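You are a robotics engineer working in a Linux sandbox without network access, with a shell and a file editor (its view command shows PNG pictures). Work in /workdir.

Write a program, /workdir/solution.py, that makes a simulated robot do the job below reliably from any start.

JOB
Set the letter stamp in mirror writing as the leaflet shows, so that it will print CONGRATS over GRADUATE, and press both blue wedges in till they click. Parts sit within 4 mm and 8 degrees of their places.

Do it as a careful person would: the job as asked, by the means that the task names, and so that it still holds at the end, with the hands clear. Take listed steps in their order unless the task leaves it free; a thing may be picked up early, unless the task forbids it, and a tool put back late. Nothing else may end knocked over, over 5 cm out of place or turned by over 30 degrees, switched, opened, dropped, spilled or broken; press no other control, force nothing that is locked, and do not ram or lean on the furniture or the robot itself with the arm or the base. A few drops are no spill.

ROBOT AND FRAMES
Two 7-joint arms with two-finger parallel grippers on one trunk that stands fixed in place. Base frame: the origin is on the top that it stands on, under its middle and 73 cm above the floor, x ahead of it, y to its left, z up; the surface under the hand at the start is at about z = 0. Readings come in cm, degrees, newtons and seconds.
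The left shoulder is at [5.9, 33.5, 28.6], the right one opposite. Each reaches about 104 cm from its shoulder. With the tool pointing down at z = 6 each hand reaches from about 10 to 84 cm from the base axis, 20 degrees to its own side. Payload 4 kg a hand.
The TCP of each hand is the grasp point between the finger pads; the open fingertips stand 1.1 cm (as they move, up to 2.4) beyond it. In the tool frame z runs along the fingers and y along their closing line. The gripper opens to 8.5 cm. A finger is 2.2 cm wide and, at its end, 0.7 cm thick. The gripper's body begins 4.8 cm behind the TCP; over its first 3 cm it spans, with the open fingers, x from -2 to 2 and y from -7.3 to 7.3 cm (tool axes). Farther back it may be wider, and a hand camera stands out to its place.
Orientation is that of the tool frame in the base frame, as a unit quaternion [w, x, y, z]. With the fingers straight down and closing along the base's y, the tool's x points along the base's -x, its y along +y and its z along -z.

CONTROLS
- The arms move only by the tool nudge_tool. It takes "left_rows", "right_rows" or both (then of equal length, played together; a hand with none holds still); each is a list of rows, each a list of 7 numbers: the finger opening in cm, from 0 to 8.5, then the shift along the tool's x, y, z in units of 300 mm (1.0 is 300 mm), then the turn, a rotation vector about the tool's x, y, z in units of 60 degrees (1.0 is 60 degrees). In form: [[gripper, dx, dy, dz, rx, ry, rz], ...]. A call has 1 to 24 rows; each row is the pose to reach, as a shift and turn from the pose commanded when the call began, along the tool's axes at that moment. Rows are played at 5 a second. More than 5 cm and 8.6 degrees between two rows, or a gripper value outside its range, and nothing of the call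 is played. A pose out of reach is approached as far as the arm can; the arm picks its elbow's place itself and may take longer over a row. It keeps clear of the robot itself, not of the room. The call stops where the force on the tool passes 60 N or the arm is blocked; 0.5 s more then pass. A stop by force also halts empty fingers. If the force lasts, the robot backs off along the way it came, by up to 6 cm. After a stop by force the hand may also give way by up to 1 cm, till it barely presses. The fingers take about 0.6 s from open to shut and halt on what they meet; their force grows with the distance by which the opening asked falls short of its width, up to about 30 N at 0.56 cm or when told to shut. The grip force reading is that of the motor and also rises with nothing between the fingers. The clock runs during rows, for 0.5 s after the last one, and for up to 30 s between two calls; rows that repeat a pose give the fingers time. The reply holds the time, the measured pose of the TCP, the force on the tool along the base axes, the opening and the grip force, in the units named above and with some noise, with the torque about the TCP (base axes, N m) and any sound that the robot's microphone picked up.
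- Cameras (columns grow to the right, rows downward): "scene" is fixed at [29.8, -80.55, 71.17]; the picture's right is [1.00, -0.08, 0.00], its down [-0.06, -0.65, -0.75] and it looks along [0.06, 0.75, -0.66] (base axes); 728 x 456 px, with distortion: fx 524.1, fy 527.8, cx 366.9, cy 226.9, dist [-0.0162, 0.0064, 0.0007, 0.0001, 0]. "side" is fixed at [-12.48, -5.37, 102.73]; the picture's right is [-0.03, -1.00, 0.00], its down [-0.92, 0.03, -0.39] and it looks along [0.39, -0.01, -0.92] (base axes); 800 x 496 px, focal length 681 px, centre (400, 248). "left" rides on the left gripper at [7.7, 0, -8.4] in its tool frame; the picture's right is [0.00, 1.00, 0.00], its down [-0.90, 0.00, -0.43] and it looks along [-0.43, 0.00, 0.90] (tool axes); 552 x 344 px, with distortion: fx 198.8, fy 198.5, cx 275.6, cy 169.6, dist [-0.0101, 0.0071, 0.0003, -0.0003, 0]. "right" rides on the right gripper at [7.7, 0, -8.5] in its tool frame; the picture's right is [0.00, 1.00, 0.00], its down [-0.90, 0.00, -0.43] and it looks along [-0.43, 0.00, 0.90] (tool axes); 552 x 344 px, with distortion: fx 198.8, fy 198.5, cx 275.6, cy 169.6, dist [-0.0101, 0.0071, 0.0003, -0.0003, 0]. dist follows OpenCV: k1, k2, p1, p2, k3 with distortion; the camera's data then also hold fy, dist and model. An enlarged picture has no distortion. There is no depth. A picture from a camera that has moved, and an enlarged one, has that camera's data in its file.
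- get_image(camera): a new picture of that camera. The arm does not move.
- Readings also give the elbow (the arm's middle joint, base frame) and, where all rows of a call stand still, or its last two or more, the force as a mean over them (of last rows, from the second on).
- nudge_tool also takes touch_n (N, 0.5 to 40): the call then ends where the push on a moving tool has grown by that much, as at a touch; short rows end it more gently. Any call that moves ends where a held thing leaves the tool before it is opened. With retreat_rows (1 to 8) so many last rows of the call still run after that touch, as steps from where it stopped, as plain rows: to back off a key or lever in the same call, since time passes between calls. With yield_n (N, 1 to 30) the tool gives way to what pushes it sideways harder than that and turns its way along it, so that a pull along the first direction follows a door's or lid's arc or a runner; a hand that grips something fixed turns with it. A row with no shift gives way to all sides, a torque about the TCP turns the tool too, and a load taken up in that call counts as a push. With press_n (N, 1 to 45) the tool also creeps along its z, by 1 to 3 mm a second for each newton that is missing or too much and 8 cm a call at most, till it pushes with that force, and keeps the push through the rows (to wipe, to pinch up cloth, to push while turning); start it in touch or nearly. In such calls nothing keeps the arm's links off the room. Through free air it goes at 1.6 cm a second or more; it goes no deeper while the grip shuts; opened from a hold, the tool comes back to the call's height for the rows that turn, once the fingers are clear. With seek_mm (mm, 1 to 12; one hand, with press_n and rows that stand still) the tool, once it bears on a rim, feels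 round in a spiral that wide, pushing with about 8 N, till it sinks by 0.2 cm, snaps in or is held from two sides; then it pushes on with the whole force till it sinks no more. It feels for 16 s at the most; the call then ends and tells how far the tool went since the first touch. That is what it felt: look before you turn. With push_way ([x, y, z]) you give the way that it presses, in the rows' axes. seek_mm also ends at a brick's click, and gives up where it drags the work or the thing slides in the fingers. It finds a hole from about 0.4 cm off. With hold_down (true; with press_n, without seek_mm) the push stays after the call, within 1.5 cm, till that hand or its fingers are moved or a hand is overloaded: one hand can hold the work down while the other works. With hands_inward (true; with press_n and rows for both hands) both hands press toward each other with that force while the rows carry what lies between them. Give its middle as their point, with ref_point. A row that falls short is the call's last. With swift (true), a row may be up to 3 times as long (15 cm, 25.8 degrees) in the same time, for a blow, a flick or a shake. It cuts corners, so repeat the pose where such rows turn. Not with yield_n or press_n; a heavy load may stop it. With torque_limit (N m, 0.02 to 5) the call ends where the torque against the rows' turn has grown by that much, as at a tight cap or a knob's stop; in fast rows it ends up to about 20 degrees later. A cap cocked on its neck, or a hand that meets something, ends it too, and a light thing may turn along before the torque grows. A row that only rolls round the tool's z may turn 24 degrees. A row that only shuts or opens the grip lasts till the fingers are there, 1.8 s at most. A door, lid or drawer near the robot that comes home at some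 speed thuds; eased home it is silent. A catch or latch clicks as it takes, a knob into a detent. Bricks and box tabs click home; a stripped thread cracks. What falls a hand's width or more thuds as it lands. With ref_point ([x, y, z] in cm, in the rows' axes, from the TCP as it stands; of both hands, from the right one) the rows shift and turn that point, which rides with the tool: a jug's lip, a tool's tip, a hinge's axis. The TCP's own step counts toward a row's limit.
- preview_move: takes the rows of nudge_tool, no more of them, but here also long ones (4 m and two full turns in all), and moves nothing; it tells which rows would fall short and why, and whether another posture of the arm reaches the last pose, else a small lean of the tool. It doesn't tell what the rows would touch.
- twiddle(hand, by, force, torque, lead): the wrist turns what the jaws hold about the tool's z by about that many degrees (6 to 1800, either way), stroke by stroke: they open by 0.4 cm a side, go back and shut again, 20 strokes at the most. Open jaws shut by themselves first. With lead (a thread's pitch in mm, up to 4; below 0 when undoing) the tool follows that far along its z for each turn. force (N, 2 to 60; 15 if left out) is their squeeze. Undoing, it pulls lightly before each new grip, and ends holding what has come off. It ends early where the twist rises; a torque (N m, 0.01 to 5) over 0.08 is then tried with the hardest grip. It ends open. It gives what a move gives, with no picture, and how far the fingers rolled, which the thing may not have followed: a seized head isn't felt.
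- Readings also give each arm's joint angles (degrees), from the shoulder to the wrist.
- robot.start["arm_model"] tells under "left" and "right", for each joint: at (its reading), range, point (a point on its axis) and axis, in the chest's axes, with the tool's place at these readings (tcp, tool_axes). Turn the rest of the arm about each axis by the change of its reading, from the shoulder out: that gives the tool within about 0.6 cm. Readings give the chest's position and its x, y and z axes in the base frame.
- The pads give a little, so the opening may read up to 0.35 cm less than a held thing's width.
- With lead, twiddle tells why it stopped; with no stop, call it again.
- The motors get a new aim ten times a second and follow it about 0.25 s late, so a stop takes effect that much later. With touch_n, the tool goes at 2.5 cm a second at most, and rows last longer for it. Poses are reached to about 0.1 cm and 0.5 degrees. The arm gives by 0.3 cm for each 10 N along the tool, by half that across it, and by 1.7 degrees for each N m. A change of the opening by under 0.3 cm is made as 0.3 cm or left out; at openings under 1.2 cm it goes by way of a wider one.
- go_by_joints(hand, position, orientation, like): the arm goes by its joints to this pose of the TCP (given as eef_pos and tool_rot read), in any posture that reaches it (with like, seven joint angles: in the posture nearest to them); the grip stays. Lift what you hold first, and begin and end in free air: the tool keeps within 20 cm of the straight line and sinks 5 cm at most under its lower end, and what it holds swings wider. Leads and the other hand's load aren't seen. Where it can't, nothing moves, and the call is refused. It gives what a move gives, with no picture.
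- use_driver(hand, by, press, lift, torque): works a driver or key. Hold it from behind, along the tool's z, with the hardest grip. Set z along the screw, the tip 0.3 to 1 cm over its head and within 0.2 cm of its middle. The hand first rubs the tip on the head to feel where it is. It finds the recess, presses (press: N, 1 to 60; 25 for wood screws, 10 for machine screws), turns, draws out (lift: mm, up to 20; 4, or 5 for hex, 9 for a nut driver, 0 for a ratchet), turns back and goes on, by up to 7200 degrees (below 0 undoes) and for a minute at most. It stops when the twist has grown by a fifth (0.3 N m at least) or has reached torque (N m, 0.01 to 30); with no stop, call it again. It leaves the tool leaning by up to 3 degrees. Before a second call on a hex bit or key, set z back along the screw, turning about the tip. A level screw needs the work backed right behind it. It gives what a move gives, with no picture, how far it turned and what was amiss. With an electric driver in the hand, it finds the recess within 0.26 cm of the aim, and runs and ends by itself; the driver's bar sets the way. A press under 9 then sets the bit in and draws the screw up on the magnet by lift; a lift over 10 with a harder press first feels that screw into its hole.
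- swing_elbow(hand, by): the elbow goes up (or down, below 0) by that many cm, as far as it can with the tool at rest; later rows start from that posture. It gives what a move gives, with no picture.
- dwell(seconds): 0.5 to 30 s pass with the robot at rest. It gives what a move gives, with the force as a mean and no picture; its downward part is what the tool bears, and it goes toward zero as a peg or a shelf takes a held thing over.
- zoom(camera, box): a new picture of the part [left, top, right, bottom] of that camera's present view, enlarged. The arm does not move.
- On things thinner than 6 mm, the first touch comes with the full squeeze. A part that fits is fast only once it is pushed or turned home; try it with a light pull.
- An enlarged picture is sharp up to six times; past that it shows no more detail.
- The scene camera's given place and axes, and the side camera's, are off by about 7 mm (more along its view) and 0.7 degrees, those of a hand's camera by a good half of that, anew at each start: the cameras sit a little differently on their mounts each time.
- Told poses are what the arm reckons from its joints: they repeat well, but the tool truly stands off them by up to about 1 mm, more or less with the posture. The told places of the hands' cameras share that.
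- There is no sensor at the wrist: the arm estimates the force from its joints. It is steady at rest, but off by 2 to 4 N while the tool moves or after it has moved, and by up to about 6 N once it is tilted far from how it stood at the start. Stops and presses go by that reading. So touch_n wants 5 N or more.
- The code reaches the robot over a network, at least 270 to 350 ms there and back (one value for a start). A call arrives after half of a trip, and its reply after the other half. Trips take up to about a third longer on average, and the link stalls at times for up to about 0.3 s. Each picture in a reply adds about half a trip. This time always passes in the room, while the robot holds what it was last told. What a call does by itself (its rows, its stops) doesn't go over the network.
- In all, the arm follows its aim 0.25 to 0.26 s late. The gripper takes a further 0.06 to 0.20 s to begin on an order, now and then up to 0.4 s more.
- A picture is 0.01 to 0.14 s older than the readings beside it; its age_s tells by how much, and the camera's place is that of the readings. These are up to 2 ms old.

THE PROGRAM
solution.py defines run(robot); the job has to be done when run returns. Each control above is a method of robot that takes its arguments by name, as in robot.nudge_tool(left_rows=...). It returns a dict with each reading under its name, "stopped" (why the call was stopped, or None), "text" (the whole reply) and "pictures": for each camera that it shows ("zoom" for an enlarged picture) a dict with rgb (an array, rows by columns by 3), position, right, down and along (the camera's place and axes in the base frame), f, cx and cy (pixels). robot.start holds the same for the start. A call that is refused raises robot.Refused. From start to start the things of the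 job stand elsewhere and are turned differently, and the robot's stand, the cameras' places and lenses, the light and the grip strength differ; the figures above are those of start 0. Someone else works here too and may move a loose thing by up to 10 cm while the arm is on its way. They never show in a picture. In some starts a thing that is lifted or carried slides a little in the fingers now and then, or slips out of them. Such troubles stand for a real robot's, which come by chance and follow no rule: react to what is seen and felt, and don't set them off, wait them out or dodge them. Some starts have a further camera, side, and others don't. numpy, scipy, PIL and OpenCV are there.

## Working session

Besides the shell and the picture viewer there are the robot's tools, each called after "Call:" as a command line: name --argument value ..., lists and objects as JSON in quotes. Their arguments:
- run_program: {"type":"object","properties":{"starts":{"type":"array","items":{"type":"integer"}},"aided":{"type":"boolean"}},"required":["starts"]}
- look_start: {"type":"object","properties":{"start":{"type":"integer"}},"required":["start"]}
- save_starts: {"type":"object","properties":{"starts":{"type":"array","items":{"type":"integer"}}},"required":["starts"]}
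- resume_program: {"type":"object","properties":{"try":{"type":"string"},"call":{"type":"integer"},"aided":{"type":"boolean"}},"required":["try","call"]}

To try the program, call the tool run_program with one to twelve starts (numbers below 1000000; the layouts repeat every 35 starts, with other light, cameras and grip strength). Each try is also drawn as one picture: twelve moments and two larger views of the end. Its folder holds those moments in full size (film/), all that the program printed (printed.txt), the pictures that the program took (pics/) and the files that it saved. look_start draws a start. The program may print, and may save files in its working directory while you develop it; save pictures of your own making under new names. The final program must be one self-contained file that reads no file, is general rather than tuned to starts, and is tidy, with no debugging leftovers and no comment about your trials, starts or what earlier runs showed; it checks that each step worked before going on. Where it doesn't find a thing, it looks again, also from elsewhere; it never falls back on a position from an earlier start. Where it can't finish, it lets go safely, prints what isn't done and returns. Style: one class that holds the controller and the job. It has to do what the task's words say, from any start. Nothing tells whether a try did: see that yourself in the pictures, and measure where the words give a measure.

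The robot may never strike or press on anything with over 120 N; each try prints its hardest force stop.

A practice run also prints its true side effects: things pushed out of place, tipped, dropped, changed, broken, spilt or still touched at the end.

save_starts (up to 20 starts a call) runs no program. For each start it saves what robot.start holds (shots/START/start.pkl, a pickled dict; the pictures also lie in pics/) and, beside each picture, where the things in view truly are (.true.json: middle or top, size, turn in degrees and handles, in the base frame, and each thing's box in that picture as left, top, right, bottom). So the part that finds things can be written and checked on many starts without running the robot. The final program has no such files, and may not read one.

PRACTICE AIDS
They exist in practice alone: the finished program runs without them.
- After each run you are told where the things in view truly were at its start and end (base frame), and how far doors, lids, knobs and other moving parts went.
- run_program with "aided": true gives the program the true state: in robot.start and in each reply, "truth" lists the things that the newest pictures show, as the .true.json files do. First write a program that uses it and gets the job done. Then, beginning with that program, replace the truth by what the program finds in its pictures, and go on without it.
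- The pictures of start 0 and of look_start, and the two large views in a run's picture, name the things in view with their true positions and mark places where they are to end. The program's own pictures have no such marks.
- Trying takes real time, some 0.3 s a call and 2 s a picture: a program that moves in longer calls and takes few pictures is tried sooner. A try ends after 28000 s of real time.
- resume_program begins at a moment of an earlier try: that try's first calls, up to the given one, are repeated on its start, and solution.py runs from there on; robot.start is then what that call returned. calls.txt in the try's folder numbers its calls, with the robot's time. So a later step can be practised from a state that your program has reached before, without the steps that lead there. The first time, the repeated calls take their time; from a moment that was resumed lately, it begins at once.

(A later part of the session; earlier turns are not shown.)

```bash
cd /workdir && cat build.sh && wc -l src/*.py && cat src/a_head.py src/b_move.py
```

```text
#!/bin/bash
cd /workdir/src
cat a_head.py b_move.py c_see.py d_survey.py $(ls e_*.py 2>/dev/null) > ../core.py
if [ -n "$1" ]; then cat ../core.py dev_base.py "$@" > ../solution.py; else cat ../core.py z_run.py > ../solution.py; fi
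python3 -m py_compile ../solution.py
  214 src/a_head.py
  200 src/b_move.py
  281 src/c_see.py
  290 src/d_survey.py
   98 src/dev_base.py
   27 src/dev_drop.py
   32 src/dev_ins.py
    8 src/dev_res.py
    2 src/dev_run.py
    4 src/dev_survey.py
    5 src/dev_t.py
   16 src/dev_wedge.py
  345 src/e_job.py
   64 src/motion0.py
    4 src/z_run.py
 1590 total
"""Sets the letter stamp in mirror writing and locks both rows with their wedges.

Lengths are in cm and angles in degrees. A pose is a 4 x 4 matrix in the base frame. The holder's
frame lies in the middle of its top, with the blue triangles at -x and the first row at +y. A part's
frame lies in the middle of its body and is parallel to the holder's once the part is set.
"""
import contextlib
import functools
import itertools
from collections import Counter
from types import SimpleNamespace

import cv2
import numpy as np
from numpy.linalg import inv, norm
from scipy import ndimage
from scipy.spatial import ConvexHull
from scipy.spatial.transform import Rotation


def frame(shift=(0, 0, 0), turn=(0, 0, 0)):
    pose = np.eye(4)
    pose[:3, :3] = cv2.Rodrigues(np.radians(np.array(turn, float)))[0]
    pose[:3, 3] = shift
    return pose


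def turn_of(pose):
    return Rotation.from_matrix(pose[:3, :3]).as_rotvec(degrees=True)


def twist(pose):
    return np.r_[pose[:3, 3], turn_of(pose)]


def apply(pose, points):
    return np.asarray(points, float) @ pose[:3, :3].T + pose[:3, 3]


def unit(vectors):
    return vectors / np.maximum(norm(vectors, axis=-1, keepdims=True), 1e-9)


def lattice(*axes):
    return np.stack(np.meshgrid(*axes, indexing='ij'), -1).astype(float)


def upright(point, yaw):
    """The tool pointing straight down, with its camera looking towards the heading yaw."""
    return frame(point, (0, 0, yaw)) @ frame(turn=(0, 180, 0))


def raised(pose, height):
    return frame((0, 0, height)) @ pose


def arc(x, y, rx, ry, start, end):
    return [(x + rx * np.cos(a), y + ry * np.sin(a)) for a in np.radians(np.linspace(start, end, 30))]


def edge(start, end, way, layer, gap):
    """Rows of point, direction, the way in which the picture's layer gets darker, and that layer."""
    start, end = np.array(start, float), np.array(end, float)
    count = max(2, round(norm(end - start) / gap))
    points = start + np.outer((np.arange(count) + 0.5) / count, end - start)
    return np.c_[points, np.tile(np.r_[unit(end - start), way, layer], (count, 1))]


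def block(*levels):
    """A convex body through rectangles, each given by its half sides and its height."""
    return ConvexHull([(a * x, b * y, z) for x, y, z in levels for a in (1, -1) for b in (1, -1)])


def glyph(*strokes):
    """A mirrored letter as a picture of the tile's face and as points round its outline."""
    ink = np.zeros((240, 180), np.uint8)
    for stroke in strokes:
        points = (np.array(stroke) * (-100, 100) + (89.5, 119.5)) * 16
        cv2.polylines(ink, [points.round().astype(np.int32)], False, 1, 27, shift=4)
    rims = []
    for contour in cv2.findContours(ink, cv2.RETR_LIST, cv2.CHAIN_APPROX_NONE)[0]:
        points = (contour[:, 0] - (89.5, 119.5)) / 100
        along = unit(np.roll(points, -5, 0) - np.roll(points, 5, 0))
        rims.append(np.c_[points, along][::9])
    return SimpleNamespace(ink=cv2.GaussianBlur(ink.astype(np.float32), (0, 0), 5), rim=np.vstack(rims))


SIDE = {'left': 1, 'right': -1}
FACE_TINT, BLUE, PINKNESS, BLUENESS, SHADE = range(5)

ROWS = ('CONGRATS', 'GRADUATE')
WEDGE = 'wedge'
KINDS = [(*word, WEDGE) for word in ROWS]
SYMMETRIC = ('O', 'N', 'S', WEDGE)
GLYPHS = {
    'A': glyph([(-.526, -.8), (0, .8), (.526, -.8)], [(-.35, -.324), (.35, -.324)]),
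    'C': glyph(arc(.033, 0, .545, .8, 47.5, 312.5)),
    'D': glyph([(-.461, -.8), (-.461, .8), *arc(-.154, 0, .659, .8, 90, -90), (-.461, -.8)]),
    'E': glyph([(.44, .8), (-.45, .8), (-.45, -.8), (.44, -.8)], [(-.45, 0), (.3, 0)]),
    'G': glyph([*arc(0, 0, .527, .8, 52, 329), (.49, -.083), (.034, -.083)]),
    'N': glyph([(-.476, -.8), (-.476, .8), (.476, -.8), (.476, .8)]),
    'O': glyph(arc(0, 0, .535, .8, 0, 360)),
    'R': glyph([(-.451, -.8), (-.451, .8), *arc(.028, .382, .433, .418, 90, -90), (-.451, -.036)],
               [(0, -.036), (.486, -.8)]),
    'S': glyph(arc(0, .4, .471, .4, 25.5, 268) + arc(0, -.4, .471, .4, 88, -154.5)),
    'T': glyph([(-.52, .8), (.52, .8)], [(0, .8), (0, -.8)]),
    'U': glyph([(-.478, .8), *arc(0, -.3, .478, .5, 180, 360), (.478, .8)]),
}

# Half sizes of the things, and the heights of a letter's top and of the holder's top.
TILE_HALF = np.array([0.9, 1.2, 0.72])
WEDGE_HALF = np.array([0.7, 1.2, 0.72])
HOLDER_HALF = np.array([9.8, 4.8, 0.75])
SLOT_HALF = np.array([8.02, 1.228])
LETTER_TOP = 0.98
HOLDER_TOP = 1.8
ROW_Y = (2.25, -2.25)
TRIANGLE_X = -8.85
SLOT_DEPTH = 0.58
PITCH = 1.805
WEDGE_X = -7.22
TILE_BODY = block((0.885, 1.185, 0.705), (0.885, 1.185, -0.705))
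WEDGE_BODY = block((0.695, 1.195, 0.715), (0.695, 1.195, -0.27), (0.47, 1.1, -0.715))
FACE = lattice(np.linspace(-0.77, 0.77, 12), np.linspace(-1.05, 1.05, 16), [0.85]).reshape(-1, 3)

# How a part can lie: face up, on a side or an end with its face towards +x, and face down.
RESTS = [np.eye(4), *(frame(turn=(0, 90, 0)) @ frame(turn=(0, 0, turn)) for turn in range(0, 360, 90)),
         frame(turn=(0, 180, 0))]

# The hand camera's whole picture, and the part of the table that is mapped.
PICTURE = np.array([552, 344])
CELL = 0.25
TABLE = lattice(np.arange(-8, 68, CELL), np.arange(-66, 66, CELL), [0])[:, :, 0]
STATIONS = (6, 23, 40)

# Roll, lean and shift of the tool about the holder; the last ones stand in for any that can't be had.
CALIBRATION_VIEWS = ((70, 0, (-4, 10, -24)), (70, 0, (-4, -10, -14)), (135, -20, (-6, 0, -13)),
                     (190, 20, (-6, 0, -20)), (270, 0, (-4, 10, -14)), (270, 0, (-4, -10, -24)),
                     (200, 0, (0, 8, -24)), (160, 0, (-6, -8, -17)), (110, 15, (-6, 0, -18)))

# What stands at the back of the table is taken to be as high as the tub and to rise like the leaflet.
TUB_HEIGHT = 10.5
TUB_FLARE = 0.8
LEAFLET_SLOPE = 3.0

# Scores of a fit, finger openings, and how far the wrist is behind the grasp point.
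SURE, FAIR, DOUBTFUL = 0.8, 0.68, 0.45
WIDE = 8.5
WRIST = 31.0
TIP = 2.4
SPARE = (0.9, 0.5)
GRIP_HEIGHT = 0.13
HOVER = 4.5
CARRY = 4.6
MARGIN = 0.8
SLACKS = (0, 0.5, 1.0, 1.5)
GENTLE = 10
ATTEMPTS = 12

# Joint angles of a parked arm, and the tool's leans towards the row with how far back it then grips a part.
POSTURE = [-10, 4, 48, 115, 0, 62, 60]
LEANS = {0: 1.2, 12: 1.32, -12: 1.2, 24: 1.44, -24: 1.0}


def half_size(kind):
    return WEDGE_HALF if kind == WEDGE else TILE_HALF


def extent(kind, pose):
    """Half the size of a part along the axes in which its pose is given."""
    return abs(pose[:3, :3]) @ half_size(kind)


def face_up(pose):
    return pose[2, 2] > 0.7


def name(kind):
    return 'a wedge' if kind == WEDGE else f'the letter {kind}'


def hand_boxes(opening):
    """The hand as boxes in the tool frame, each by its lowest and highest corner; fingers first."""
    pad, tip = opening / 2, np.sqrt(5.7 ** 2 - (opening / 2 - 0.5) ** 2) - 3.2
    finger = [((-1.1, pad, tip - 3.8), (1.1, pad + 0.7, tip)),
              ((-1.1, pad + 0.7, tip - 4.4), (1.1, pad + 1.35, tip - 0.7)),
              ((-1.5, pad, tip - 6.4), (1.5, pad + 3.2, tip - 4.2)),
              ((-1.9, 0, -8.6), (1.9, min(pad + 4.2, 7.3), -4.8))]
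    boxes = finger + [((x0, -y1, z0), (x1, -y0, z1)) for (x0, y0, z0), (x1, y1, z1) in finger]
    return np.array(boxes + [((-0.9, -7, -8.2), (0.9, 7, -6)), ((-5.6, -2, -12.4), (-3, 2, -8.5)),
                             ((3.5, -1.6, -12.5), (9.8, 1.6, -8.2)), ((3, -4.8, -17), (7.7, 4.8, -14)),
                             ((-3.8, -2, -34), (3.8, 2, -9)), ((-2, -3.8, -34), (2, 3.8, -9))])


@functools.cache
def hand_points(opening):
    """Points over the hand's surface, closest together on the fingertips."""
    points = []
    for low, high in hand_boxes(opening):
        gap = 0.3 if high[2] > 0 else 1.0 if low[2] > -20 else 2.0
        grid = lattice(*[np.linspace(a, b, int(np.ceil((b - a) / gap)) + 1) for a, b in zip(low, high)])
        points.append(grid[((grid == low) | (grid == high)).any(-1)])
    return np.vstack(points)


class Trouble(Exception):
    """A step that could not be done."""


def require(condition, trouble):
    if not condition:
        raise Trouble(trouble)


class StampSetter:
    """The controller and the job."""

    def __init__(self, robot):
        self.robot = robot
        self.state = dict(robot.start)
        self.aim = {hand: self.tool(hand) for hand in SIDE}
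        self.opening = dict.fromkeys(SIDE, WIDE)
        self.lens = robot.start['pictures']
        self.shoulder = {hand: np.add(robot.start['arm_model'][hand]['point'][1], robot.start['chest position'])
                         for hand in SIDE}
        self.told_mount = {hand: inv(self.aim[hand]) @ self.camera_pose(self.lens[hand]) for hand in SIDE}
        self.mount = dict(self.told_mount)
        self.white = {}
        self.room = None
        self.slack = 0
        self.holder = None
        self.parts = []
        self.filled = [0, 0]
        self.active = None
        self.held = None
        self.failed = []
        self.clicked = False
        self.locked = [False, False]

    # ------------------------------------------------------------------ moving

    def tool(self, hand):
        w, x, y, z = self.state[hand + '_tool_rot']
        return frame(self.state[hand + '_eef_pos'], Rotation.from_quat([x, y, z, w]).as_rotvec(degrees=True))

    def rows(self, hand, poses):
        """Poses as the robot takes them: steps from the present aim, with turns that run on past 180 degrees."""
        rows, last = [], np.zeros(3)
        for pose in poses:
            shift, turn = np.split(twist(inv(self.aim[hand]) @ pose), 2)
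            last = turn + 360 * round((last - turn) @ unit(turn) / 360) * unit(turn)
            rows.append([float(v) for v in (self.opening[hand], *shift / 30, *last / 60)])
        return {hand + '_rows': rows}

    def play(self, hand, poses, **options):
        """Takes the tool through the poses; tells whether it got to the last one."""
        for first in range(0, len(poses), 20):
            batch = poses[first:first + 20]
            reply = self.robot.nudge_tool(**self.rows(hand, batch), **options)
            self.state.update(reply)
            self.clicked |= any(sound in str(reply.get('heard')) for sound in ('click', 'snap'))
            error = twist(inv(batch[-1]) @ self.tool(hand))
            if self.state['stopped'] or norm(error[:3]) > 0.8 or norm(error[3:]) > 2.5:
                self.aim[hand] = self.tool(hand)
                return False
            self.aim[hand] = batch[-1]
        return True

    @staticmethod
    def line(start, end, stride=4.9, angle=8.5):
        turn, shift = turn_of(inv(start) @ end), end[:3, 3] - start[:3, 3]
        count = max(1, int(np.ceil(max(norm(shift) / stride, norm(turn) / angle))))
        return [frame(shift * k / count) @ start @ frame(turn=turn * k / count) for k in range(1, count + 1)]

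    def move(self, hand, goal, stride=2.0, **options):
        """Moves the tool in a straight line."""
        return self.play(hand, self.line(self.aim[hand], goal, stride), **options)

    def set_fingers(self, hand, opening):
        self.opening[hand] = opening
        self.play(hand, [self.aim[hand]] * 2)
        return self.state[hand + '_grip_width']

    def to_polar(self, hand, pose):
        """Radius, heading, height, roll and lean of a tool pose about the arm's own column.

        The roll runs from 0 to 360 over the range of the last joint."""
        offset = pose[:2, 3] - self.shoulder[hand][:2]
        heading = np.degrees(np.arctan2(offset[1], offset[0]))
        local = frame(turn=(0, 0, -heading)) @ pose
        lean = unit(np.cross((0, 0, -1), local[:3, 2])) * np.degrees(np.arccos(np.clip(-local[2, 2], -1, 1)))
        x, y = -(frame(turn=-lean) @ local)[:2, 0]
        return np.array([norm(offset), heading, pose[2, 3], SIDE[hand] * np.degrees(np.arctan2(y, x)) % 360, *lean[:2]])

    def from_polar(self, hand, polar):
        radius, heading, height, roll, *lean = polar
        return (frame((*self.shoulder[hand][:2], 0), (0, 0, heading)) @ frame((radius, 0, height), (*lean, 0))
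                @ upright((0, 0, 0), SIDE[hand] * roll))

    def sweep(self, hand, corners):
        """Tool poses along a path whose corners are given in polar form."""
        poses = [self.from_polar(hand, corners[0])]
        for start, end in itertools.pairwise(corners):
            change = end - start
            length = norm((change[0], np.radians(change[1]) * max(start[0], end[0]), change[2]))
            angle = abs(change[1] + SIDE[hand] * change[3]) + norm(change[4:])
            count = max(1, int(np.ceil(max(length / 4.5, angle / 8))))
            for k in range(1, count + 1):
                poses += self.line(poses[-1], self.from_polar(hand, start + change * k / count))
        return poses[1:]

    def route(self, hand, goal, start=None):
        """The shortest of several paths through free air to a pose, or None."""
        first, last = self.to_polar(hand, self.aim[hand] if start is None else start), self.to_polar(hand, goal)
        if start is None:
            first[3] += 360 * round((180 - self.state[hand + '_joint angles'][6] - first[3]) / 360)
        paths = [[first, last]]
        for height in (0, 13, 20):
            up = [np.r_[polar[:2], max(polar[2], height), polar[3:]] for polar in (first, last)]
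            paths.append([first, *up, last])
            for x, y in itertools.product((30, 24), (0, 12, -12, 24, -24)):
                hub = self.to_polar(hand, upright((x, y, max(up[0][2], up[1][2])), 0))[:3]
                paths.append([first, up[0], np.r_[hub, first[3:]], np.r_[hub, last[3:]], up[1], last])
        paths.sort(key=lambda path: np.sum(norm(np.diff(path, axis=0)[:, :3] * (1, 0.7, 2), axis=1)))
        opening = self.held.width if self.held else self.opening[hand]
        ends = [self.from_polar(hand, polar) for polar in (first, last)]
        needed = min(1.0, min(self.clearance(ends, opening)) - 0.1)
        reach = min(0, *(self.reach(hand, pose) for pose in ends)) - 0.1
        for path in paths:
            corners = [b for a, b in itertools.pairwise([None] + path) if a is None or norm(a - b) > 1e-6]
            poses = self.sweep(hand, corners * (1 if len(corners) > 1 else 2))
            if (min(self.reach(hand, pose) for pose in poses) > reach
                    and min(self.clearance(poses, opening)) > needed):
                return poses
        return None

    def in_reach(self, hand, *stretches):
        """Asks the robot whether the arm can follow these stretches of poses."""
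        poses = [part[k] for part in stretches for k in range(len(part) - 1, -1, -(len(part) // 11 + 1))[::-1]]
        try:
            return 'fall short' not in self.robot.preview_move(**self.rows(hand, poses))['text']
        except self.robot.Refused:
            return False

    def travel(self, hand, goal):
        """Takes a hand through free air to a pose."""
        self.use(hand)
        poses = self.route(hand, goal)
        if poses is None or not self.play(hand, poses):
            return False
        # The joints' friction explains only a small error; the rest is an error of the aim kept here.
        error, friction = twist(inv(goal) @ self.tool(hand)), np.repeat((0.15, 0.3), 3)
        error -= 0.7 * np.clip(error, -friction, friction)
        self.aim[hand] = goal @ frame(error[:3], error[3:])
        return True

    def use(self, hand):
        """Parks the other arm, if that one was at work."""
        if self.active not in (hand, None):
            self.park(self.active)
        self.active = hand

    def park(self, hand):
        """Takes an arm out to its side, and there unwinds its shoulder if that has turned far round."""
        poses = self.route(hand, upright((22, 58 * SIDE[hand], 25), 177 * SIDE[hand]))
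        require(poses is not None and self.play(hand, poses), f'the {hand} arm could not be parked')
        if max(abs(np.subtract(self.state[hand + '_joint angles'], POSTURE))[:2] / (60, 25)) > 1:
            with contextlib.suppress(self.robot.Refused):
                self.state.update(self.robot.go_by_joints(hand=hand, position=self.state[hand + '_eef_pos'],
                                                          orientation=self.state[hand + '_tool_rot'], like=POSTURE))
            self.aim[hand] = self.tool(hand)

    def wound(self, hand):
        """Whether the upper arm has tipped over backwards, which sends the first joint towards its end."""
        turn, tip = self.state[hand + '_joint angles'][:2]
        return tip < -25 or abs(turn) > 140

    def reach(self, hand, pose):
        """How many cm the wrist is inside the range that the arm can give it."""
        distance = norm(apply(pose, (0, 0, -WRIST)) - self.shoulder[hand])
        return min(distance - 25.5, 71.5 - distance)

    def clearance(self, poses, opening, ignore=None):
        """The least free room round the hand at these poses: to the room's rough map, and to the measured things."""
        if self.room is None:
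            return 9.0, 9.0
        points = np.array([apply(pose, hand_points(opening)) for pose in poses])
        cells = (points - (*TABLE[0, 0, :2], 0)) / (2 * CELL)
        room = ndimage.map_coordinates(self.room, cells.T, order=1, mode='nearest').min() - MARGIN
        least = points[:, hand_points(opening)[:, 2] < -4, 2].min() - 1
        points = points[points[..., 2] < 6]
        boxes = [(part.pose, WEDGE_HALF) if part.kind == WEDGE else
                 (part.pose @ frame((0, 0, 0.06)), TILE_HALF + (0, 0, 0.06))
                 for part in self.parts if part is not ignore]
        if ignore is not self.holder:
            boxes.append((self.holder.pose @ frame((0, 0, -HOLDER_HALF[2])), HOLDER_HALF))
            boxes += [(self.place(row, index) @ frame((0, 0, 0.06)), TILE_HALF + (0, 0, 0.06))
                      for row, count in enumerate(self.filled) for index in range(count)]
        for pose, half in boxes:
            near = points[norm(points - pose[:3, 3], axis=1) < norm(half) + 1.5]
            beyond = abs(apply(inv(pose), near)) - half
            least = np.min(norm(np.maximum(beyond, 0), axis=1) + np.minimum(beyond.max(1), 0), initial=least)
        return room, least

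    def effort(self, hand, poses, opening, ignore=None):
        """How awkward a set of tool poses is; infinite if they can't be had."""
        reach = min(self.reach(hand, pose) for pose in poses)
        roll = abs(self.to_polar(hand, poses[0])[3] - 180)
        if reach < 0 or roll > 172:
            return np.inf
        room, gap = self.clearance(poses, opening, ignore)
        if room < -self.slack or gap < 0.02:
            return np.inf
        return 3 * max(0.4 - min(room, gap), 0) + 0.1 * max(4 - reach, 0) + 0.03 * max(roll - 140, 0) + roll / 1000
```

```bash
cd /workdir && cat src/e_job.py
```

```text
    # ------------------------------------------------------------------ planning

    @staticmethod
    def grip(yaw, lean, shift, height):
        """The tool's pose in a part's level frame, with the pads' lowest corner so high above the part's middle."""
        tip = (shift, 0, height + 1.1 * abs(np.sin(np.radians(lean))))
        return frame(turn=(0, 0, yaw)) @ upright(tip, 0) @ frame(turn=(0, lean, 0)) @ frame((0, 0, -TIP))

    @staticmethod
    def hover(pose):
        """The pose from which the tool looks at a part before it goes in."""
        return pose @ frame((0, 0, HOVER / pose[2, 2]))

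    @staticmethod
    def lifted(tool, part):
        """The tool's pose when it holds a part over a place, clear of everything that lies on the table."""
        return raised(tool, max(CARRY - part[2, 3], 2))

    def pick_effort(self, hand, part, pose, opening, width):
        """The effort of going in to a part, shutting the fingers on it alone and drawing it back."""
        effort = self.effort(hand, self.line(self.hover(pose), pose, 1.0)[::-1] + [self.hover(pose)], opening, part)
        if effort == np.inf or self.clearance([pose], width - 0.2, part)[1] < 0.02:
            return np.inf
        failures = sum(norm(twist(inv(failed) @ pose) / (1, 1, 1, 8, 8, 8)) < 1 for failed in self.failed)
        return effort + 0.3 * (hand != self.active) + failures

    def direct_plans(self, part, target):
        """Ways to take a part straight to its place."""
        plans, width = [], 2 * TILE_HALF[1]
        turns = (0, 180) if part.kind in SYMMETRIC else (0,)
        for hand, (yaw, s), (lean, back) in itertools.product(SIDE, ((0, 1), (180, -1)), LEANS.items()):
            grip = self.grip(yaw, s * lean, s * (half_size(part.kind)[0] - back), GRIP_HEIGHT - abs(lean) / 200)
            setting = self.effort(hand, [target @ grip, self.hover(target @ grip)], 3.0, self.holder)
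            for turn, spare in itertools.product(turns, SPARE) if setting < np.inf else ():
                pose = part.pose @ frame(turn=(0, 0, turn))
                cost = (setting + self.pick_effort(hand, part, pose @ grip, width + spare, width) + abs(lean) / 24
                        + SPARE[0] - spare + 5 * max(SURE - part.score, 0))
                plans.append(SimpleNamespace(cost=cost, hand=hand, part=part, pose=pose, grip=grip,
                                             opening=width + spare, width=width, rest=RESTS[0], goal=target))
        return [plan for plan in plans if plan.cost < np.inf]

    def relay_plans(self, part, target):
        """Ways to put a part down where it can be taken to its place from, the easiest first."""
        plans = []
        rest = max(RESTS, key=lambda rest: (part.pose @ inv(rest))[2, 2])
        leans, shifts = (0, 15, -15, 25, -25, 35, -35, 45, -45, 55, -55), (0, 0.45, -0.45, 0.9, -0.9)
        for hand, yaw, lean, shift, spare in itertools.product(SIDE, range(0, 360, 90), leans, shifts, SPARE):
            height = GRIP_HEIGHT if self.on_holder(part.pose[:3, 3]) else -0.07 - abs(lean) / 250
            grip = inv(rest) @ self.grip(yaw, lean, shift - lean / 90, height)
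            relief = abs(grip[2, 1]) * (LETTER_TOP - TILE_HALF[2]) * (part.kind != WEDGE)
            grip, width = raised(grip, relief / 2), round(2 * extent(part.kind, inv(grip))[1] + relief, 2)
            rolled = None if face_up(rest) else self.rolled(part.kind, rest, grip)
            cost = (self.pick_effort(hand, part, part.pose @ grip, width + spare, width) + abs(lean) / 40 + abs(shift)
                    + SPARE[0] - spare + 5 * (rolled is None and not face_up(rest)))
            plans.append(SimpleNamespace(cost=cost, hand=hand, part=part, pose=part.pose, grip=grip, opening=width + spare,
                                         width=width, rest=rest if rolled is None else rolled))
        for plan in sorted((plan for plan in plans if plan.cost < np.inf), key=lambda plan: plan.cost)[:12]:
            plan.goal = self.free_spot(plan, target)
            if plan.goal is not None:
                yield plan

    @staticmethod
    def rolled(kind, rest, grip):
        """How to hold a fallen part to the table so that it drops onto its next side, face upwards; or None."""
        for turn in (-90, -80, -70) if abs((rest @ grip)[1, 1]) > 0.9 else ():
            pose = frame(turn=(0, turn, 0)) @ rest
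            hand = apply(raised(pose, extent(kind, pose)[2]) @ grip, hand_points(WIDE / 2))[:, 2]
            if hand.min() > 0.25 and hand[hand_points(WIDE / 2)[:, 2] < -4].min() > 1.2:
                return pose
        return None

    def free_spot(self, plan, target):
        """A pose on the open table for the part of a plan, from which it can go on to the target."""
        kind = plan.part.kind
        spots = lattice(np.arange(22, 40, 3), np.arange(-27, 28, 3), [0.4 + extent(kind, plan.rest)[2]]).reshape(-1, 3)
        beyond = np.maximum(abs(apply(inv(self.holder.pose), spots)[:, :2]) - HOLDER_HALF[:2], 0)
        free = np.min([norm(beyond, axis=1) + 1] + [norm(spots - part.pose[:3, 3], axis=1) for part in self.parts], 0)
        order = np.argsort(norm(spots - (31, plan.pose[1, 3] / 2, 0), axis=1) / 10 - np.minimum(free, 7))
        parts = self.parts
        self.forget([plan.part])
        try:
            for spot in spots[order[:8]]:
                options = []
                for yaw in range(0, 360, 45):
                    part = SimpleNamespace(kind=kind, pose=frame(spot, (0, 0, yaw)) @ plan.rest, score=SURE)
                    cost = self.pick_effort(plan.hand, part, part.pose @ plan.grip, plan.opening, plan.width)
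                    if cost < np.inf and face_up(plan.pose):
                        cost += min((onward.cost for onward in self.direct_plans(part, target)), default=np.inf)
                    options.append((cost, part.pose))
                cost, pose = min(options, key=lambda option: option[0])
                if cost < np.inf:
                    return pose
            return None
        finally:
            self.parts = parts

    def feasible(self, plan):
        """Whether there is a free path for a plan that the robot says it can follow."""
        hand, start, end = plan.hand, plan.pose @ plan.grip, plan.goal @ plan.grip
        self.use(hand)
        self.opening[hand] = plan.opening
        there = self.route(hand, self.hover(start))
        onward = self.route(hand, self.lifted(end, plan.goal), self.hover(start))
        return there is not None and onward is not None and self.in_reach(hand, there, [start], onward, [end])

    def choose(self, kind, target):
        """The next thing to carry so that the holder gets clear and a part of this kind gets to the target."""
        wanted = [part for part in self.parts if part.kind == kind]
        movable = wanted + [other for part in wanted for other in self.parts
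                            if 0 < norm((other.pose - part.pose)[:3, 3]) < 5]
        movable = movable or [part for part in self.parts if part.score < FAIR or not face_up(part.pose)]
        strays = self.strays()
        if strays:
            wanted, movable = [part for part in strays if part.kind == kind and len(strays) == 1], strays
        require(movable, f'{name(kind)} was not found')
        for self.slack in SLACKS:
            direct = [plan for part in wanted if face_up(part.pose) for plan in self.direct_plans(part, target)]
            direct.sort(key=lambda plan: plan.cost)
            relays = (plan for part in movable for plan in self.relay_plans(part, target))
            for plan in itertools.chain(direct[:8], relays):
                if self.feasible(plan):
                    return plan
        raise Trouble(f'no way was found to grip {name(movable[0].kind)}')

    def strays(self):
        """The parts that lie on the holder out of their places, the uppermost and hindmost first."""
        back = inv(self.holder.pose)
        return sorted((part for part in self.parts if self.on_holder(part.pose[:3, 3])),
                      key=lambda part: (back @ part.pose)[:3, 3] @ (1, 0, -20))

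    # ------------------------------------------------------------------ handling parts

    def pick(self, plan):
        """Looks at the plan's part once more, grips it and lifts it."""
        hand, kind = plan.hand, plan.part.kind
        self.opening[hand] = plan.opening
        require(self.travel(hand, self.hover(plan.pose @ plan.grip)), f'the hand did not get to {name(kind)}')
        if face_up(plan.pose) and not self.on_holder(plan.pose[:3, 3]):
            part = self.examine(hand, kind == WEDGE, plan.pose[:3, 3])
        else:
            part = self.fit([self.look(hand, plan.pose[:3, 3])], kind, plan.pose, np.repeat((0.03, 0.5), 3))
        self.forget([plan.part])
        self.note(part)
        require(part and part.kind == kind and part.score > DOUBTFUL, f'{name(kind)} is not where it was seen')
        turns = (0, 180) if kind in SYMMETRIC else (0,)
        pose = min((part.pose @ frame(turn=(0, 0, turn)) for turn in turns),
                   key=lambda pose: norm(turn_of(inv(plan.pose) @ pose)))
        change = twist(inv(plan.pose) @ pose)
        require(norm(change[:3]) < 0.8 and norm(change[3:]) < 15, f'{name(kind)} lies otherwise than was seen')
        goal = pose @ plan.grip
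        require(self.move(hand, goal @ frame((0, 0, -2)), touch_n=GENTLE) and self.move(hand, goal, 0.5, touch_n=GENTLE),
                f'the fingers met something on their way to {name(kind)}')
        grip = inv(pose) @ self.tool(hand)
        grip[:3, 3] -= plan.grip[:3, 1] * (plan.grip[:3, 1] @ (grip - plan.grip)[:3, 3])
        grip[:3, :3] = plan.grip[:3, :3]
        self.set_fingers(hand, 0.0)
        self.forget([part])
        self.held = SimpleNamespace(**vars(plan) | {'grip': grip, 'kind': kind})
        require(self.holding(), f'{name(kind)} was not caught between the fingers')
        self.play(hand, [raised(goal, 0.7), *self.line(raised(goal, 0.7), self.hover(goal), 2.0)])
        require(self.holding() and self.tool(hand)[2, 3] > goal[2, 3] + 3, f'{name(kind)} was not lifted')

    def holding(self, give=0.4):
        return -give < self.state[self.held.hand + '_grip_width'] - self.held.width < 0.2

    def carry(self, goal):
        """Takes the held part to where it hangs over a pose."""
        held = self.held
        require(self.travel(held.hand, self.lifted(goal @ held.grip, goal)) and self.holding(),
                f'{name(held.kind)} did not get to its place')

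    def let_go(self, hand, opening):
        """Opens the fingers and draws them back."""
        self.held = None
        self.set_fingers(hand, opening)
        self.move(hand, self.hover(self.aim[hand]))

    def put_down(self, goal):
        """Carries the held part to a pose on the table and lowers it till it meets the table."""
        held, tool = self.held, goal @ self.held.grip
        self.carry(goal)
        self.move(held.hand, raised(tool, 1.2), touch_n=GENTLE)
        self.move(held.hand, raised(tool, -0.8), 0.3, touch_n=6)
        point = (self.tool(held.hand) @ inv(held.grip))[:3, 3]
        self.let_go(held.hand, held.width + SPARE[0])
        part = self.examine(held.hand, held.kind == WEDGE, point) if face_up(held.pose) else None
        self.note(part)
        if part is None or part.score < FAIR:
            self.study(held.kind == WEDGE, point)

    def check_grip(self):
        """Measures how the part sits between the fingers, in case it has slid."""
        held = self.held
        view = self.look(held.hand, (self.tool(held.hand) @ inv(held.grip))[:3, 3], 2.0)
        pose = view.tool @ inv(held.grip)
        part = max((self.fit([view], held.kind, pose @ frame((x, 0, 0)), (0.2, 0.1, 0.01, 0.3, 0.5, 1))
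                    for x in (0, 0.3, -0.3)), key=lambda fit: fit.score)
        fits = [self.fit([view], held.kind, pose @ frame((x, 0, z), (0, pitch, 0)), (0.2, 0.1, 0.2, 1, 10, 1))
                for x in (0, 0.4, -0.4) for z in (0, -0.4) for pitch in (0, 15, -15)]
        slid = [fit for fit in fits if fit.score > max(part.score + 0.1, DOUBTFUL)
                and unit(apply(inv(fit.pose), view.pose[:3, 3]))[2] > 0.3]
        part = max(slid, key=lambda fit: fit.score, default=part)
        require(part.score > DOUBTFUL - 0.1, f'{name(held.kind)} does not sit well between the fingers')
        held.grip = inv(part.pose) @ view.tool

    def settle(self, hand, goal):
        """Moves to a pose and takes out the sideways error that the joints' friction leaves."""
        bias = np.eye(4)
        for attempt in range(4):
            self.move(hand, goal @ bias)
            error = twist(inv(goal) @ self.tool(hand))
            if attempt == 3 or (abs(error[1]) < 0.07 and abs(error[0]) < 0.15):
                return bias
            bias = bias @ frame(-0.6 * error[:3])

    def insert(self, row, index):
        """Lowers the held part into its slot, slides a tile up to its neighbour and lets go."""
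        held, hand, tile = self.held, self.held.hand, self.held.kind != WEDGE
        self.carry(self.place(row, index))
        self.clicked = False
        for lead, offset in ((0.45, 0), (0.8, 0), (0.8, 0.08), (0.8, -0.08), (0.8, 0.14), (0.8, -0.14)):
            require(self.holding(), f'{name(held.kind)} slipped out of the fingers')
            self.check_grip()
            view = self.look(hand)
            self.hide(view, view.tool @ inv(held.grip), -TILE_HALF - 0.2, TILE_HALF + 0.2)
            require(self.track_holder(view), 'the holder is not where it was seen')
            target = self.place(row, index)
            require(self.effort(hand, [raised(target @ held.grip, 0.15)], 3.0, self.holder) < np.inf,
                    f'{name(held.kind)} can not be set as it is held')
            entry = target @ frame((-lead if tile else (0.45 - lead) / 2, offset, SLOT_DEPTH))
            self.move(hand, entry @ frame((0, 0, 1.2)) @ held.grip)
            bias = self.settle(hand, entry @ frame((0, 0, 0.3)) @ held.grip)
            self.move(hand, entry @ frame((0, 0, -SLOT_DEPTH - 0.6)) @ held.grip @ bias, 0.2, touch_n=7)
            _, across, height = (inv(target) @ self.tool(hand) @ inv(held.grip))[:3, 3]
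            self.locked[row] = self.clicked and not tile
            if self.locked[row] or (height < SLOT_DEPTH / 2 and self.holding()):
                if tile:
                    self.move(hand, target @ frame((0, across, height + 0.1)) @ held.grip, 0.2)
                self.let_go(hand, 3.0)
                require(self.locked[row] or self.seated(self.look(hand, target[:3, 3], 2.5), row, index),
                        f'{name(held.kind)} is not in its place')
                self.filled[row] += 1
                return
            self.move(hand, self.lifted(target @ held.grip, target))
            require(self.holding(0.2), f'{name(held.kind)} sits askew between the fingers')
        raise Trouble(f'{name(held.kind)} does not go into its slot')

    def press_wedge(self, row):
        """Presses a row's wedge down with the shut fingertips, harder and harder, till it clicks."""
        wedge, self.slack = self.place(row, len(ROWS[row])), SLACKS[-1]
        options = []
        for hand, yaw in itertools.product(SIDE, range(0, 360, 90)):
            pose = wedge @ upright((-0.7 if yaw % 180 else -0.9, 0, WEDGE_HALF[2] + TIP + 0.4), yaw)
            cost = (self.effort(hand, [pose, self.hover(pose)], 0.0, self.holder) + (hand != self.active)
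                    + norm(turn_of(inv(self.aim[hand]) @ pose)) / 180 + yaw % 180 / 45)
            options.append((cost, hand, pose))
        for cost, hand, pose in sorted(options, key=lambda option: option[0])[:3]:
            self.opening[hand] = 0.0
            if not self.clicked and cost < np.inf and self.travel(hand, self.hover(pose)):
                self.set_fingers(hand, 0.0)
                self.move(hand, pose, touch_n=GENTLE)
                for force in (12, 20, 28, 36, 44):
                    if not self.clicked:
                        self.play(hand, [self.aim[hand]] * 6, press_n=force)
                self.move(hand, raised(self.aim[hand], 2.5), 0.25)
                self.aim[hand] = self.tool(hand)
                self.move(hand, self.hover(pose))
        require(self.clicked, f'the wedge beside {ROWS[row]} did not click')
        self.locked[row] = True

    # ------------------------------------------------------------------ the job

    def release(self):
        """Puts what the hand holds down on the open table, and opens the fingers."""
        hand, held = self.active, self.held
        if held and self.holding():
            spot = self.free_spot(held, self.place(0, 4))
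            with contextlib.suppress(Trouble):
                self.put_down(held.pose if spot is None else spot)
        if self.held and self.holding():
            self.move(hand, raised(self.aim[hand], -self.aim[hand][2, 3]), 0.5, touch_n=6)
        if self.held or self.opening[hand] == 0:
            self.let_go(hand, 3.3)

    def recover(self):
        """Frees the hand and finds out anew how everything lies."""
        point = self.aim[self.active][:3, 3]
        self.release()
        self.inspect_holder()
        self.take_stock(point)

    def advance(self, row):
        """Takes the next step in a row: carries one part, or locks the row once it is full."""
        kinds = KINDS[row]
        if self.active and self.wound(self.active):
            self.park(self.active)
        if self.filled[row] == len(ROWS[row]):
            self.inspect_holder()
        if self.filled[row] == len(kinds) and not self.strays():
            self.press_wedge(row)
            return
        index = min(self.filled[row], len(kinds) - 1)
        target = self.place(row, index)
        plan = self.choose(kinds[index], target)
        self.failed.append(plan.pose @ plan.grip)
        self.pick(plan)
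        if plan.goal is target:
            self.insert(row, index)
        else:
            self.put_down(plan.goal)

    def set_row(self, row):
        """Fills and locks a row, starting afresh from what is seen whenever a step fails."""
        steps, unsure = Counter(), False
        while not self.locked[row]:
            index = self.filled[row]
            steps[index] += 1
            require(steps[index] <= ATTEMPTS, f'the row {ROWS[row]} could not be got past part {index + 1}')
            try:
                if unsure:
                    self.recover()
                unsure = False
                self.advance(row)
            except (Trouble, self.robot.Refused) as trouble:
                self.report(trouble)
                unsure = True

    def report(self, trouble):
        print(f'Trying again: {trouble}.')

    def run(self):
        try:
            self.survey()
            for row in range(len(ROWS)):
                self.set_row(row)
            require(self.inspect_holder() == sum(self.filled), 'not every part shows in its place')
            print('Both rows are set and locked.')
        except (Trouble, self.robot.Refused) as trouble:
            unfinished = ' and '.join(word for word, locked in zip(ROWS, self.locked) if not locked)
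            print(f'Stopped: {trouble}. Not set and locked: {unfinished or "see the holder"}.')
        finally:
            with contextlib.suppress(Trouble, self.robot.Refused):
                if self.active:
                    self.release()
                self.use(None)
```

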